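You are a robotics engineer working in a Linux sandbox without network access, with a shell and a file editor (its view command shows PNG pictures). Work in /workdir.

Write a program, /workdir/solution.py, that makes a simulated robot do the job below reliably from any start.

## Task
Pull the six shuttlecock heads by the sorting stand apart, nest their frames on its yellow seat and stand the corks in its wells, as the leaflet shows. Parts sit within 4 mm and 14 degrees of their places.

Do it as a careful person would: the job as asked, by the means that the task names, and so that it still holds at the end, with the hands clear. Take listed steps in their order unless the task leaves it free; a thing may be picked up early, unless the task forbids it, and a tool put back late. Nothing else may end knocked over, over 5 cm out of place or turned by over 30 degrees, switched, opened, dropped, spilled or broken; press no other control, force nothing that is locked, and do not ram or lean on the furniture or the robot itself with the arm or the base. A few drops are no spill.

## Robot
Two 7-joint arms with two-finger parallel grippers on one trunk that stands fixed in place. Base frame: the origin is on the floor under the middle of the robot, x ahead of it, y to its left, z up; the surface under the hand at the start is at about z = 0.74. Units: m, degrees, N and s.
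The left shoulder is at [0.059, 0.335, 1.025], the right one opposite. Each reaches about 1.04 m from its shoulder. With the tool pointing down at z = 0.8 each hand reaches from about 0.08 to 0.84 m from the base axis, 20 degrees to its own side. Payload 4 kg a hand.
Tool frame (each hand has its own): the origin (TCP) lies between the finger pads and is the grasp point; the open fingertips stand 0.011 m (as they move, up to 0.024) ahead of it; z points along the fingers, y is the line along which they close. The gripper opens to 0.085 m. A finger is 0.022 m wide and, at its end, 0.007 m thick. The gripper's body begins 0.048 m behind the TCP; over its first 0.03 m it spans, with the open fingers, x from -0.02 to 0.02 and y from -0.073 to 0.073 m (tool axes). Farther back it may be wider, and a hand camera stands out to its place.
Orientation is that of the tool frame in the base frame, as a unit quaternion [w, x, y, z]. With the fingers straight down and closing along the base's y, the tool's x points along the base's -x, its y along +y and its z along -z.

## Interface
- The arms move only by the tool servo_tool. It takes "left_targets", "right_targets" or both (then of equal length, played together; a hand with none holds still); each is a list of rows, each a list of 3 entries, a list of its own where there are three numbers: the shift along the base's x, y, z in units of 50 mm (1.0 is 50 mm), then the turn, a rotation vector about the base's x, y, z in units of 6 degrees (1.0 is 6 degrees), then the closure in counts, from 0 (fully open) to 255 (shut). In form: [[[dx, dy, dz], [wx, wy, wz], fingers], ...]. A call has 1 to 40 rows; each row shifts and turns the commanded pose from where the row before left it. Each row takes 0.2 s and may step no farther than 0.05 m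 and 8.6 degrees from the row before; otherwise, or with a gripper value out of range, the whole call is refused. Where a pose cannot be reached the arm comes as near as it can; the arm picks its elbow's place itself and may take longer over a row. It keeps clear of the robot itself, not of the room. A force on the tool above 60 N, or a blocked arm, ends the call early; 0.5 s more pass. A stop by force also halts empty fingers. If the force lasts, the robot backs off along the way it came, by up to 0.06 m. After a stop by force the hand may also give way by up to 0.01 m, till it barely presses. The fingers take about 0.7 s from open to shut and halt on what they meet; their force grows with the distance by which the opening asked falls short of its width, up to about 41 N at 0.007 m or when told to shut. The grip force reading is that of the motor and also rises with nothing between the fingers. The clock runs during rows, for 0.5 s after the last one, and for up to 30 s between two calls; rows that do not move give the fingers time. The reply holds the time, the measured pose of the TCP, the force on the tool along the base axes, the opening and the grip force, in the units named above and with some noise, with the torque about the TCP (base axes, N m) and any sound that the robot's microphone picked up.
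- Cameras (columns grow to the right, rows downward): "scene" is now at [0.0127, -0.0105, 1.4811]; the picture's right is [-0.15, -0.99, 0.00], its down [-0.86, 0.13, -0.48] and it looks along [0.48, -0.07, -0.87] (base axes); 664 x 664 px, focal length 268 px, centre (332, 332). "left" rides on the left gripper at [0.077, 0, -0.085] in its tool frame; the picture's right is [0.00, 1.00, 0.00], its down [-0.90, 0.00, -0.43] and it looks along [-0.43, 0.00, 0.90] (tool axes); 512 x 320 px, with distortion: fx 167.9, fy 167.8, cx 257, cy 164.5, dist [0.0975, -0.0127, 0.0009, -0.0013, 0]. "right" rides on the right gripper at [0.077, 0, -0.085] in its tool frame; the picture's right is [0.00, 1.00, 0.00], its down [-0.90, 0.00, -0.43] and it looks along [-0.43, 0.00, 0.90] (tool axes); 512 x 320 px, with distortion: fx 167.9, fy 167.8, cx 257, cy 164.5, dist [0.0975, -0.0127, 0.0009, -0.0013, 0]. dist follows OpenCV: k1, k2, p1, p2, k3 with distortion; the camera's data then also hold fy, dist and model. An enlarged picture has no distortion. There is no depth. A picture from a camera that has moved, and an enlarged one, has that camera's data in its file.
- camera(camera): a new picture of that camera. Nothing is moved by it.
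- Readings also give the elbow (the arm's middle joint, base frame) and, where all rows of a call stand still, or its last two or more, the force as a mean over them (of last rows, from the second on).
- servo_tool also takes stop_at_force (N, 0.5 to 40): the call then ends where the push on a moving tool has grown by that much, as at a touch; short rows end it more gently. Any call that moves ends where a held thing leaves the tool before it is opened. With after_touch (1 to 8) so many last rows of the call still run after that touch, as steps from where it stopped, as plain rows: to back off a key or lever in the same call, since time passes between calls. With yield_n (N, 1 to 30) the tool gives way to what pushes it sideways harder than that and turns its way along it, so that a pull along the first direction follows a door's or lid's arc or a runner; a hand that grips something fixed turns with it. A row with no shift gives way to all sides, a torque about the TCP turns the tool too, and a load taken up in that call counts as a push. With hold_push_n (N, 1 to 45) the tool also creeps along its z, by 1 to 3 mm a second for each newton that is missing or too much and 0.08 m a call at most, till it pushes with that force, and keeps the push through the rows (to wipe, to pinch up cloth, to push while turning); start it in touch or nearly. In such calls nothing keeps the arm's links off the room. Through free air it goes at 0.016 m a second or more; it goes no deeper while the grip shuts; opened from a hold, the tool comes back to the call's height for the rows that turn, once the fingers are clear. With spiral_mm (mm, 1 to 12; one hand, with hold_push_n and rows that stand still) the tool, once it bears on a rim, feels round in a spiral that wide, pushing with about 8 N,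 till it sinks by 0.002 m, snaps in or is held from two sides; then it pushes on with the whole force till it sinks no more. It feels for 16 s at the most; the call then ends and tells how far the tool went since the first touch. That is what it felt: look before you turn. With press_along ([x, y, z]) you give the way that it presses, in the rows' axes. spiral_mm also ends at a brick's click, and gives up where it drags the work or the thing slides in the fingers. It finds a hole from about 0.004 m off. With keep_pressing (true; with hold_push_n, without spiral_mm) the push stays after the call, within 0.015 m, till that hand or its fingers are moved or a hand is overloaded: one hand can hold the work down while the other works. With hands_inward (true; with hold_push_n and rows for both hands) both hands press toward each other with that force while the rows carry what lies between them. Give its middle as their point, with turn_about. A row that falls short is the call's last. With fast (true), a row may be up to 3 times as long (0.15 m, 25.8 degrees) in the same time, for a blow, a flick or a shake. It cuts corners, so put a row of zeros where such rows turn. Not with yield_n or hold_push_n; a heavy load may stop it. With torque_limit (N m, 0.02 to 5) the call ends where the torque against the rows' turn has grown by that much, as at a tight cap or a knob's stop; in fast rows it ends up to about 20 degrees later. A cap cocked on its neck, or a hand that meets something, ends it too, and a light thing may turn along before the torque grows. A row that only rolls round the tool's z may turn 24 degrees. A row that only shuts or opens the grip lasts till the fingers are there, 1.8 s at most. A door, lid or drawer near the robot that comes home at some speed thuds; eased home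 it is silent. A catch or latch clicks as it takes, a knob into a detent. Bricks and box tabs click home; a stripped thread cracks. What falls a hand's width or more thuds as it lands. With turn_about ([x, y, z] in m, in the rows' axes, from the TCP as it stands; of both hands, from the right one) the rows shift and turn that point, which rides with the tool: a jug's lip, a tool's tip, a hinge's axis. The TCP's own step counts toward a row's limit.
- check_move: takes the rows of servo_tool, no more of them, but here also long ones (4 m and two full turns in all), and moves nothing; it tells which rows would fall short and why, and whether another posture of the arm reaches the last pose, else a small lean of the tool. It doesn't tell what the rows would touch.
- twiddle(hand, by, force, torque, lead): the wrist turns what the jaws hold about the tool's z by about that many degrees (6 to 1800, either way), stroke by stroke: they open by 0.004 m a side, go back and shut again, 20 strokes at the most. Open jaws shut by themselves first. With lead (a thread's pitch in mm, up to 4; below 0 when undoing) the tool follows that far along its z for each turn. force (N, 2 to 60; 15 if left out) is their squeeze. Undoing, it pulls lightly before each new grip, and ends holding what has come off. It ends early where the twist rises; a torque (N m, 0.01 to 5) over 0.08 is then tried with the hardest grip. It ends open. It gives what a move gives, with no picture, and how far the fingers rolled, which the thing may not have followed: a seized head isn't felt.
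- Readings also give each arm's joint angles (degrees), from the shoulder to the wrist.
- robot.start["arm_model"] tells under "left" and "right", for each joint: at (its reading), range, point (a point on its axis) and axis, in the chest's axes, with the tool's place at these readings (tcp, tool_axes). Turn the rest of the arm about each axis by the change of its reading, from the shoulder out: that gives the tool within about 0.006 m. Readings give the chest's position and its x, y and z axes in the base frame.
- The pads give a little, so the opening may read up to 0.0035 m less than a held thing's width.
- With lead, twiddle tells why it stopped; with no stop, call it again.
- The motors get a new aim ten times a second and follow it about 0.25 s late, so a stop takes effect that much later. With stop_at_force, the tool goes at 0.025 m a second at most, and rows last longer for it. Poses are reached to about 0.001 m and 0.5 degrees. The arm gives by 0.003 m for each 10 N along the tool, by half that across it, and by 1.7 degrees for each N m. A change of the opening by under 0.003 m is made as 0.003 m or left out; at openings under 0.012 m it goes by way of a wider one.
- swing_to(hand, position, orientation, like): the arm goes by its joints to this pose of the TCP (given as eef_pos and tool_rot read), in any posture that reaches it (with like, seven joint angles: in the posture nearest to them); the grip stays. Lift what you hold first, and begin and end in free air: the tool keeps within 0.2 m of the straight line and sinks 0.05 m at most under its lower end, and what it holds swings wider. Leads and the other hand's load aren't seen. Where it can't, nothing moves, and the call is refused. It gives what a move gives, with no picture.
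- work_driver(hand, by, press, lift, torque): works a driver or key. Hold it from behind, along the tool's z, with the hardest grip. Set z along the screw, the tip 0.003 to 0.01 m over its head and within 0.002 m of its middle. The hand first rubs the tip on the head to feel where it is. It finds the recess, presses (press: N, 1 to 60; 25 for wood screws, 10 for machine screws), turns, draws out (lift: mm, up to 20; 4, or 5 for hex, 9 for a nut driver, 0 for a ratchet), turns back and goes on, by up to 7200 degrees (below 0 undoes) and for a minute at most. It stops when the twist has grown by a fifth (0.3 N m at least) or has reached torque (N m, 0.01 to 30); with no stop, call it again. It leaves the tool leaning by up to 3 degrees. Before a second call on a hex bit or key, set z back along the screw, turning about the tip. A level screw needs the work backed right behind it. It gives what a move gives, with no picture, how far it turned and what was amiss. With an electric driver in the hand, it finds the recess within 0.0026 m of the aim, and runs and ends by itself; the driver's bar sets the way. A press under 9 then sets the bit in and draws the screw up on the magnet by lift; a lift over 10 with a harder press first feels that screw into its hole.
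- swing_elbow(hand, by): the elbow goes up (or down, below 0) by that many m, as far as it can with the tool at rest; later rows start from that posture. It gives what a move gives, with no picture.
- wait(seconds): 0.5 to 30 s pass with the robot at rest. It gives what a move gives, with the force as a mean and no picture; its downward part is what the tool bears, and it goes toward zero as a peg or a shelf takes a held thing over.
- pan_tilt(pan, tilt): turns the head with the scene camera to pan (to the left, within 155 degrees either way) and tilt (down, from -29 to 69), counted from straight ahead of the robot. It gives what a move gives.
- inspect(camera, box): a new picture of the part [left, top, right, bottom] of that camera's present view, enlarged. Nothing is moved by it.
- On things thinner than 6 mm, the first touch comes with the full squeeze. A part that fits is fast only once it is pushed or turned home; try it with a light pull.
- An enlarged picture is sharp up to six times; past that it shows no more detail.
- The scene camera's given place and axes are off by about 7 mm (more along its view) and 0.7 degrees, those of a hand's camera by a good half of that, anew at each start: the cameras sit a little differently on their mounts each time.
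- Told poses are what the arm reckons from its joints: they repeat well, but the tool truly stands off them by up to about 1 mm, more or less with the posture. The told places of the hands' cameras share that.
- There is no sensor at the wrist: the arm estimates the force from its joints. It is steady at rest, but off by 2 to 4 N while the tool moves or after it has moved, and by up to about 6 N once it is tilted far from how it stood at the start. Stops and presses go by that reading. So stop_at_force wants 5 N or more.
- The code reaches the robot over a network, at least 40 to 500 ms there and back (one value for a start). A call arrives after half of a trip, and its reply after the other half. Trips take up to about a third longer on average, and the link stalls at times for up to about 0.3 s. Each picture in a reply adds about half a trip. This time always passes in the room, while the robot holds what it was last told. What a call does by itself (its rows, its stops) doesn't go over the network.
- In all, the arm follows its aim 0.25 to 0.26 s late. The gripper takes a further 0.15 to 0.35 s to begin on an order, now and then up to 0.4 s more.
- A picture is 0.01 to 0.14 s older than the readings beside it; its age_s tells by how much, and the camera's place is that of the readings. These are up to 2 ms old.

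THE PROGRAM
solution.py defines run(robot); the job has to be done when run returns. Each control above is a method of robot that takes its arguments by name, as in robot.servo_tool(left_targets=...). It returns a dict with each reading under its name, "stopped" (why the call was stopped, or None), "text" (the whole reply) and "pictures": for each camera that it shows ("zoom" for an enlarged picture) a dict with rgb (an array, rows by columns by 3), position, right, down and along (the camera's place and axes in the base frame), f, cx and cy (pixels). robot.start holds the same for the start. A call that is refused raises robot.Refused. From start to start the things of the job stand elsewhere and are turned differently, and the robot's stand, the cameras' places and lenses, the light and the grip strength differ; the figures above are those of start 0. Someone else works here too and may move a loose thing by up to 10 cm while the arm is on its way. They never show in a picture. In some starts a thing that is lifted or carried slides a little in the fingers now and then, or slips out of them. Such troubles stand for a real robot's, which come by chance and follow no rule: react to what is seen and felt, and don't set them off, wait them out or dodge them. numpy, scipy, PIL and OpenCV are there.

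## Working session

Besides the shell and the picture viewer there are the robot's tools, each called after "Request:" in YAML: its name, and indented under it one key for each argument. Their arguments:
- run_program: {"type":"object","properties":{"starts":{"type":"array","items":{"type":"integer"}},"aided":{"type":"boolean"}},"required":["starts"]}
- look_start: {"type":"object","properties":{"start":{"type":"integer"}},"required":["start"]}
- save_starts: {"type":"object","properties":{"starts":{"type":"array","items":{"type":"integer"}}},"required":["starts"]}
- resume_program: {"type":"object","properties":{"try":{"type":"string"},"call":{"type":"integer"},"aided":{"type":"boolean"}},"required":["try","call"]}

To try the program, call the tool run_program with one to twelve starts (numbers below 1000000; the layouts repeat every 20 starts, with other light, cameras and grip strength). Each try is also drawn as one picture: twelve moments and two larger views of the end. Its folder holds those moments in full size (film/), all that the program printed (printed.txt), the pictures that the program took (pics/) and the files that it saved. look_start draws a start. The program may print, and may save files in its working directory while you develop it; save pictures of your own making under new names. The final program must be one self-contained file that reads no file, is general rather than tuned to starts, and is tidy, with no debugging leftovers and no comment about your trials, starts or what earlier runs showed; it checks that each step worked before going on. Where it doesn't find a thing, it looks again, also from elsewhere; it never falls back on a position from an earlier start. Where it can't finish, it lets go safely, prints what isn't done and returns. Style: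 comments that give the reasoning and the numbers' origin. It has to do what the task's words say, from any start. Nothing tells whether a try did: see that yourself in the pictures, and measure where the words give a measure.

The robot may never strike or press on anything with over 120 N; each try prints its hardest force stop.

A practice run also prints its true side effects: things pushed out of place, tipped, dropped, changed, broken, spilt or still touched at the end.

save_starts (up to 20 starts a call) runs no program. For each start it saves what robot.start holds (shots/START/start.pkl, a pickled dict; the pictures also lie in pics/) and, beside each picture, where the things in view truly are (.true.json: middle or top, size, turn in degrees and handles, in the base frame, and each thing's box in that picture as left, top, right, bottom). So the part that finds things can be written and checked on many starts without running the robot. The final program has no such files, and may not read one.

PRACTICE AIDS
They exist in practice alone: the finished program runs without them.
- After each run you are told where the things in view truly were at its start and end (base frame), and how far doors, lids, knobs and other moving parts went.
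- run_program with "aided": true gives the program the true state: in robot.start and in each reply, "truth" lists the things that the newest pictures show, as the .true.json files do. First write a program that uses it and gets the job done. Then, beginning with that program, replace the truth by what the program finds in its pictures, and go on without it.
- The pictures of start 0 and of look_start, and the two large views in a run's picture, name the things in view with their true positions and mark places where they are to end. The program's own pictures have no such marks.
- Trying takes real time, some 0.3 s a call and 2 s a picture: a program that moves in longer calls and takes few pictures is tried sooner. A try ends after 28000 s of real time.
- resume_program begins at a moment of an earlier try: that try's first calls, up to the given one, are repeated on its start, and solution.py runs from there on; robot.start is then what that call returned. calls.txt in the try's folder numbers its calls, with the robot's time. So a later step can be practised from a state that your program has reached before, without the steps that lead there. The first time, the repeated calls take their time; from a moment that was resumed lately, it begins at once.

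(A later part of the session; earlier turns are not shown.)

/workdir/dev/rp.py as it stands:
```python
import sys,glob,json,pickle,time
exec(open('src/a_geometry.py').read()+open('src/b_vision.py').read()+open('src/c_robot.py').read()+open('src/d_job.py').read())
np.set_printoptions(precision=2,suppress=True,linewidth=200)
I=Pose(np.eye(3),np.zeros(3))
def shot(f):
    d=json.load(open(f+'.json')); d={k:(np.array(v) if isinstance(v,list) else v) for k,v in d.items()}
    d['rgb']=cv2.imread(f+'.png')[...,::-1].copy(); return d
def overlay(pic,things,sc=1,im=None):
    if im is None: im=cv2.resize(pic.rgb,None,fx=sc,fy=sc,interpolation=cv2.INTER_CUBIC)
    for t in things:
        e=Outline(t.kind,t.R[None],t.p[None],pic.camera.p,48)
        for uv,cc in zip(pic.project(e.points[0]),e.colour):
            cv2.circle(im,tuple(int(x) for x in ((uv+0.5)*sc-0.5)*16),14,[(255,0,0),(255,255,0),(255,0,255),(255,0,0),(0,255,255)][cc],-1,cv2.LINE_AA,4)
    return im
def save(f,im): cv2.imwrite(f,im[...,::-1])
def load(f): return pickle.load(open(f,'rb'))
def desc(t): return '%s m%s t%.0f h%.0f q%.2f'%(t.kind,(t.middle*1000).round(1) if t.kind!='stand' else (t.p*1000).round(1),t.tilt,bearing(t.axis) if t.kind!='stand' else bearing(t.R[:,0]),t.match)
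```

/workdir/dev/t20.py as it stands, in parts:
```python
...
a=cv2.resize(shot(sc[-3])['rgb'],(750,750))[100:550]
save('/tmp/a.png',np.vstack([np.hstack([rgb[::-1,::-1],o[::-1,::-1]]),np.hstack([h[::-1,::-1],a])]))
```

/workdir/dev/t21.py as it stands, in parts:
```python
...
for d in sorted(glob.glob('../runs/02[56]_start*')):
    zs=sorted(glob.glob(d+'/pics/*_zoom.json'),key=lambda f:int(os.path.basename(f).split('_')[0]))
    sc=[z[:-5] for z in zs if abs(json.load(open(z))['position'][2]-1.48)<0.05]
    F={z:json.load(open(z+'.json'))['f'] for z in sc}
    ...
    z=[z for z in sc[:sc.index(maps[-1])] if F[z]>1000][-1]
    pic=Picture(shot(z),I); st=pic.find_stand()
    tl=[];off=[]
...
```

```bash
cd /workdir/dev && sed -i 's/st=pic.find_stand()/st=Picture(shot([y for y in sc if F[y]>1000][0]),I).find_stand()/' t21.py && python t21.py; ls /tmp/s*.png
```

```text
025_start108010 surveys 26 cork tilt max 2 offset max 0.8 'Done: six fr' 0
025_start119011 surveys 25 cork tilt max 3 offset max 0.5 'Done: six fr' 0
025_start120012 surveys 25 cork tilt max 2 offset max 1.1 'Done: six fr' 0
025_start131013 surveys 25 cork tilt max 1 offset max 0.8 'Done: six fr' 0
025_start142004 surveys 25 cork tilt max 2 offset max 0.4 'Done: six fr' 0
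025_start31014 surveys 25 cork tilt max 2 offset max 0.9 'Done: six fr' 0
025_start42015 surveys 25 cork tilt max 2 offset max 0.5 'Done: six fr' 0
025_start53016 surveys 25 cork tilt max 1 offset max 0.7 'Done: six fr' 0
025_start64017 surveys 25 cork tilt max 2 offset max 1.0 'Done: six fr' 0
025_start75018 surveys 25 cork tilt max 3 offset max 0.8 'Done: six fr' 0
025_start86019 surveys 25 cork tilt max 2 offset max 0.9 'Done: six fr' 0
025_start97009 surveys 25 cork tilt max 5 offset max 1.5 'Done: six fr' 0
026_start210000 surveys 25 cork tilt max 5 offset max 1.3 'Done: six fr' 0
026_start248814 surveys 25 cork tilt max 3 offset max 0.9 'Done: six fr' 0
026_start321001 surveys 25 cork tilt max 3 offset max 1.0 'Done: six fr' 0
026_start359917 surveys 25 cork tilt max 1 offset max 0.9 'Done: six fr' 0
026_start432002 surveys 25 cork tilt max 2 offset max 0.5 'Done: six fr' 0
026_start471119 surveys 25 cork tilt max 4 offset max 1.2 'Done: six fr' 0
026_start543003 surveys 25 cork tilt max 4 offset max 1.1 'Done: six fr' 0
026_start582213 surveys 25 cork tilt max 2 offset max 0.8 'Done: six fr' 0
026_start654005 surveys 25 cork tilt max 1 offset max 0.7 'Done: six fr' 0
026_start765006 surveys 25 cork tilt max 2 offset max 0.6 'Done: six fr' 0
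026_start876007 surveys 25 cork tilt max 1 offset max 0.6 'Done: six fr' 0
026_start987008 surveys 25 cork tilt max 3 offset max 0.7 'Done: six fr' 0
/tmp/s108010.png
```

View /tmp/m.png

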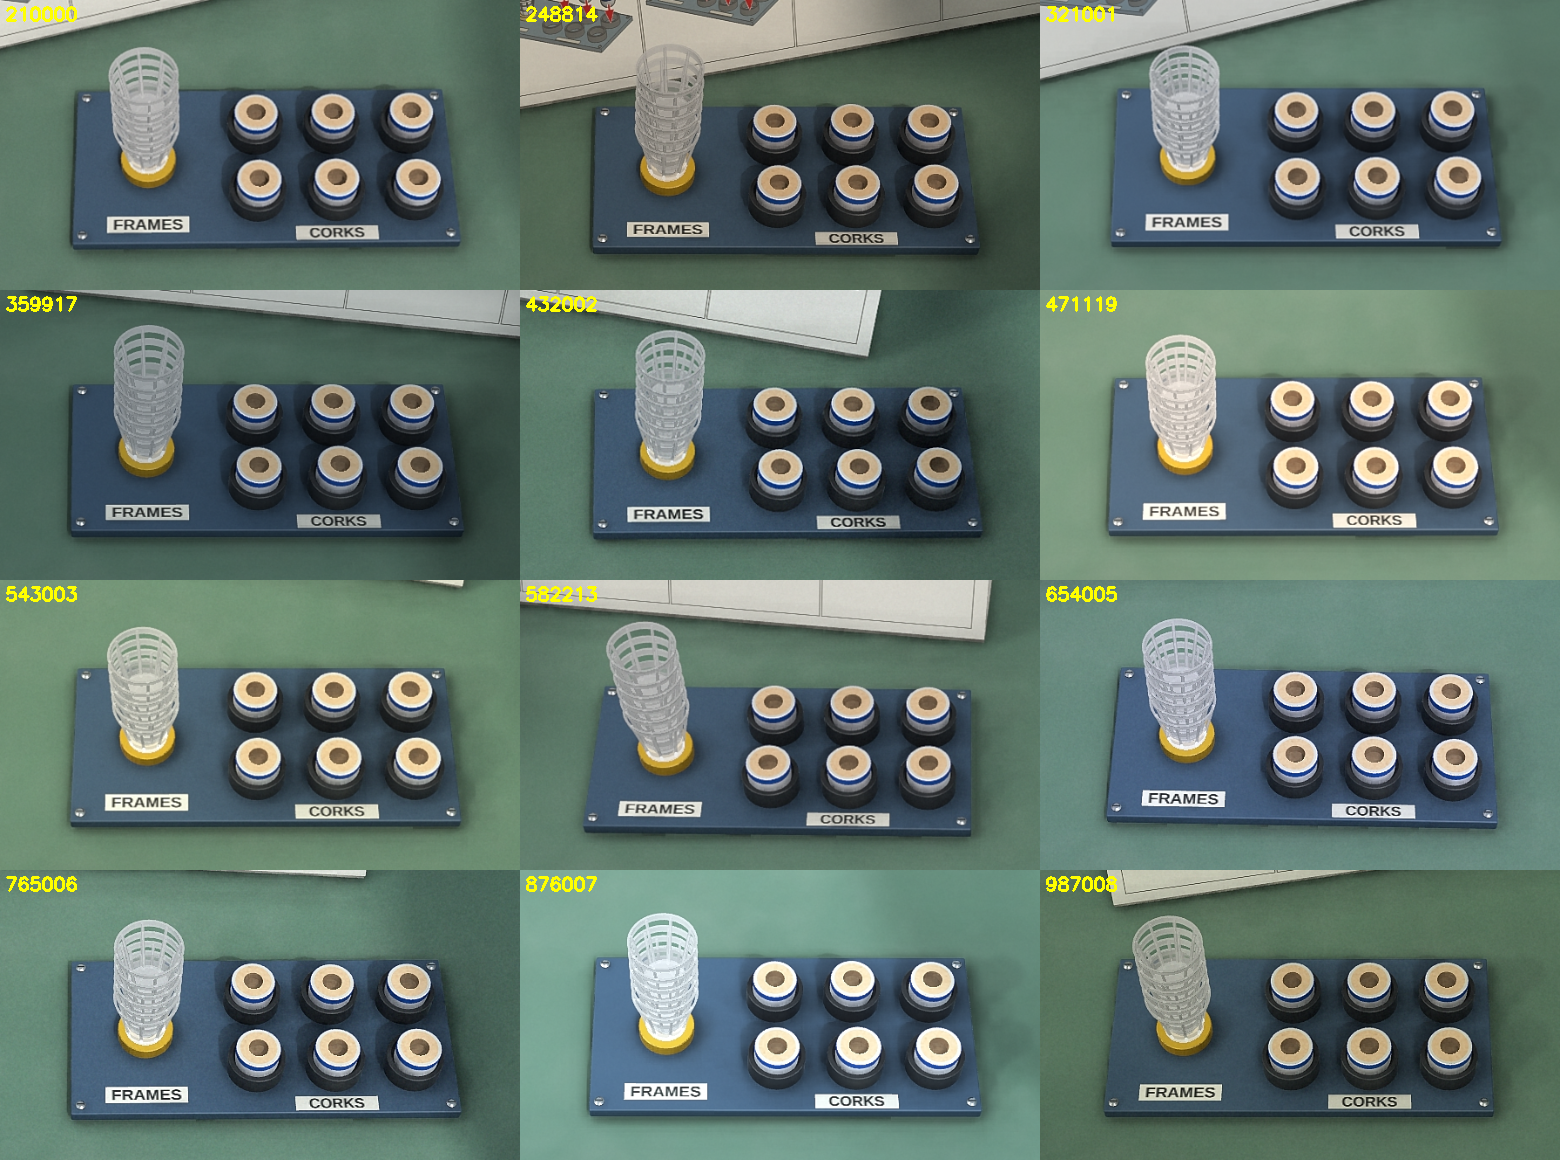

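View /tmp/s108010.png

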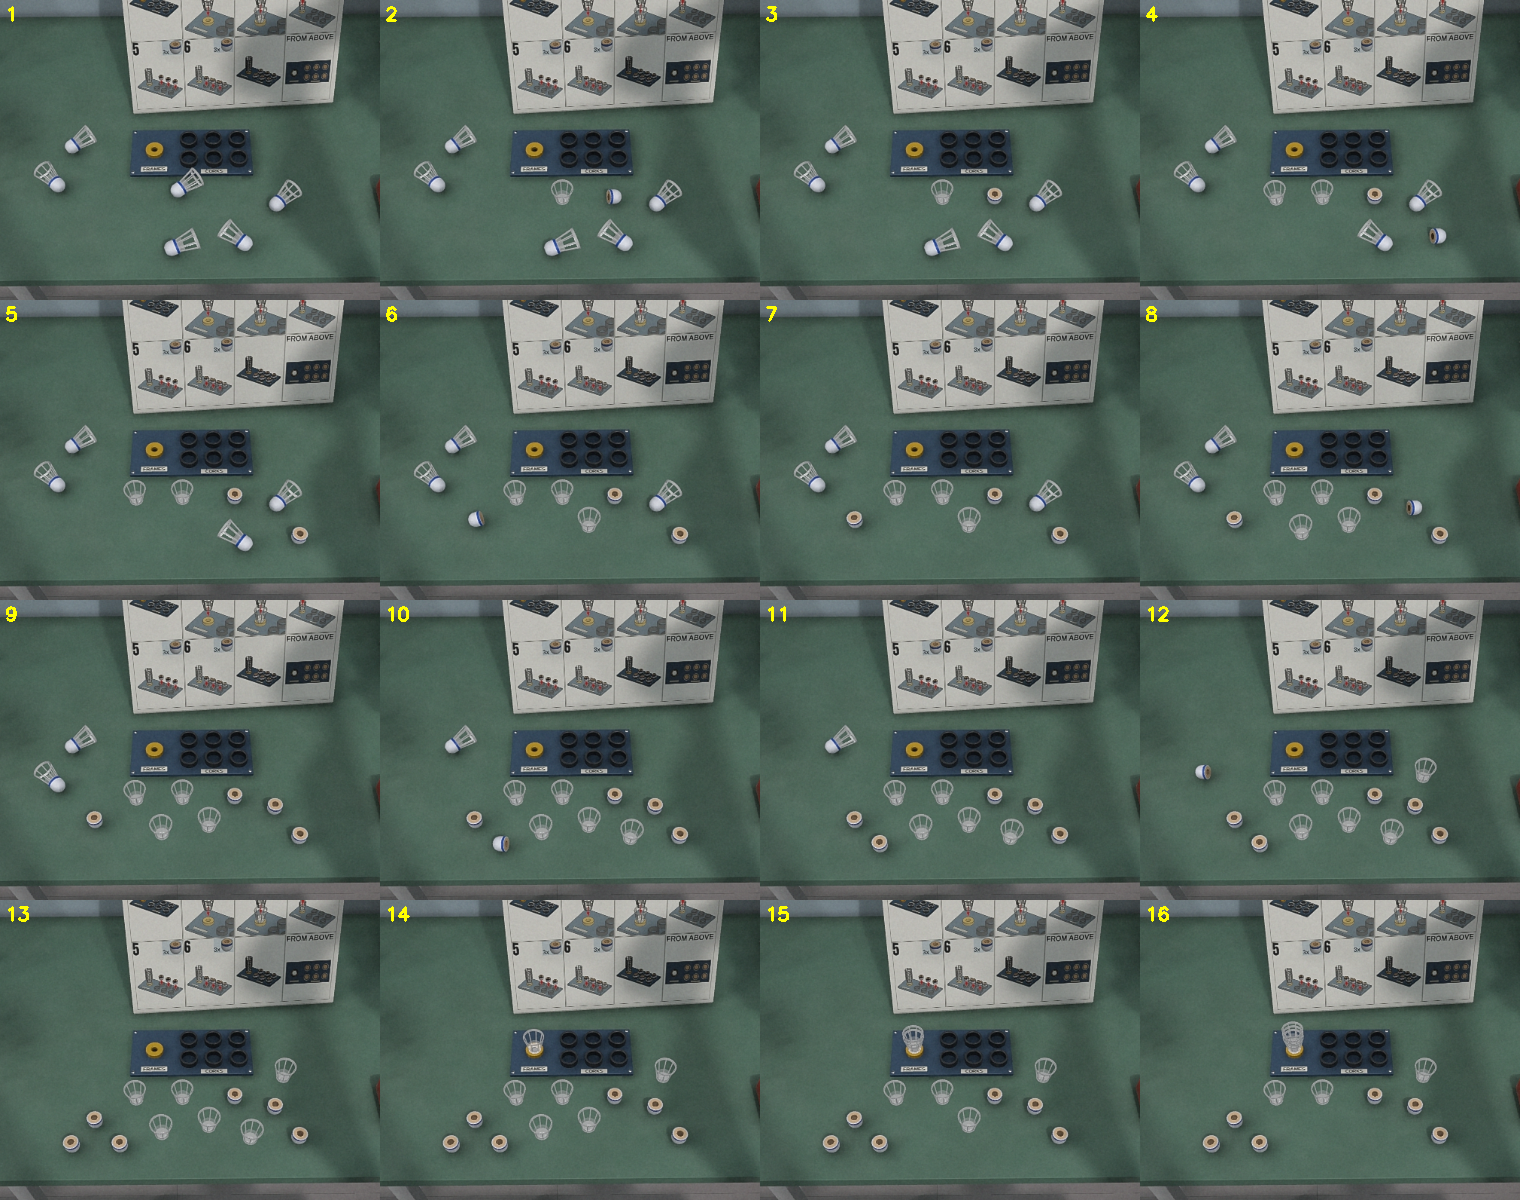

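```bash
cd /workdir/dev && cat > t22.py <<'EOF'
exec(open('rp.py').read()); import os
d='../runs/025_start108010'
zs=sorted(glob.glob(d+'/pics/*_zoom.json'),key=lambda f:int(os.path.basename(f).split('_')[0]))
sc=[z[:-5] for z in zs if abs(json.load(open(z))['position'][2]-1.48)<0.05]
maps=[z for z in sc if json.load(open(z+'.json'))['f']<1000]
t=[]
for k,m in enumerate(maps[1:],1):
    if k<15: continue
    im=shot(m)['rgb']; h,w=im.shape[:2]; im=cv2.resize(im[int(h*.2):int(h*.58),int(w*.2):int(w*.8)],(520,330),interpolation=cv2.INTER_CUBIC); cv2.putText(im,str(k),(5,20),0,0.6,(255,255,0),2); t.append(im)
save('/tmp/a.png',np.vstack([np.hstack(t[i:i+3]) for i in range(0,12,3)]))
EOF
python t22.py
```

```text
(no output)
```

View /tmp/a.png

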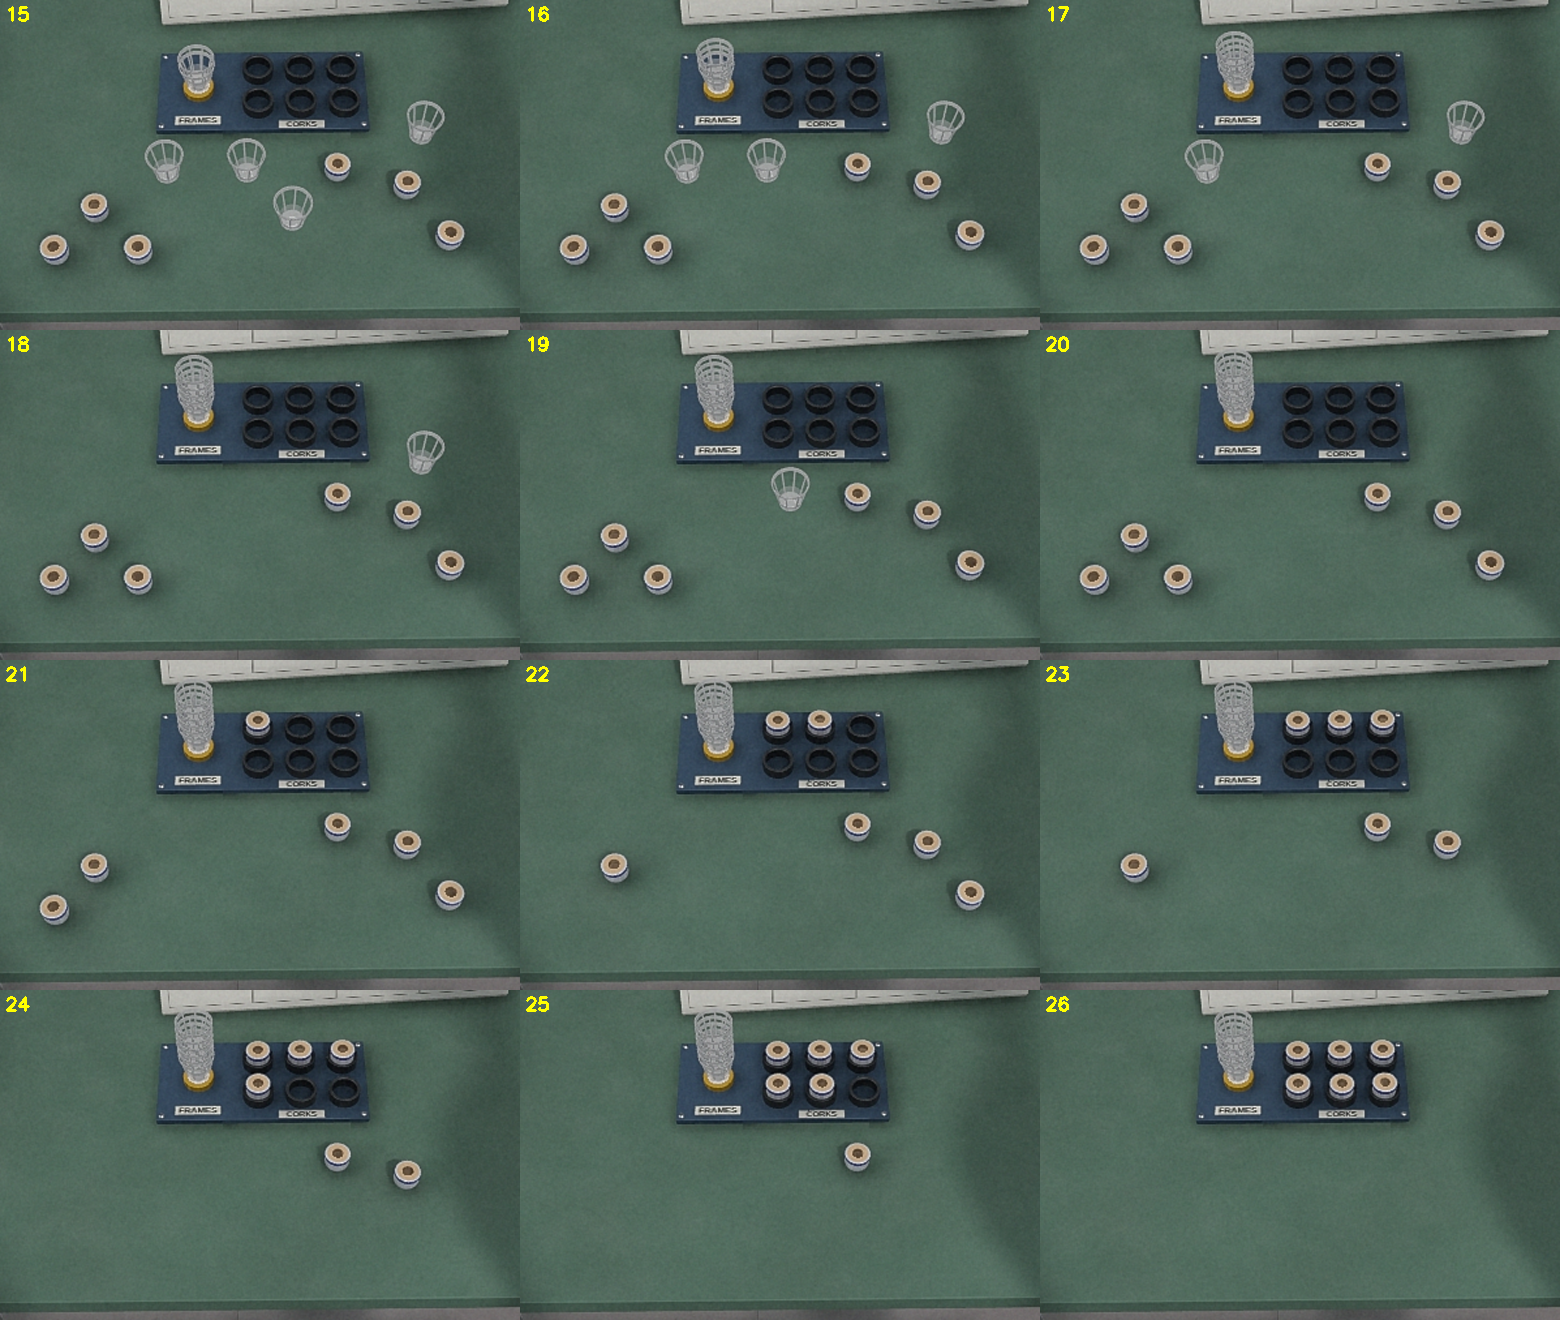

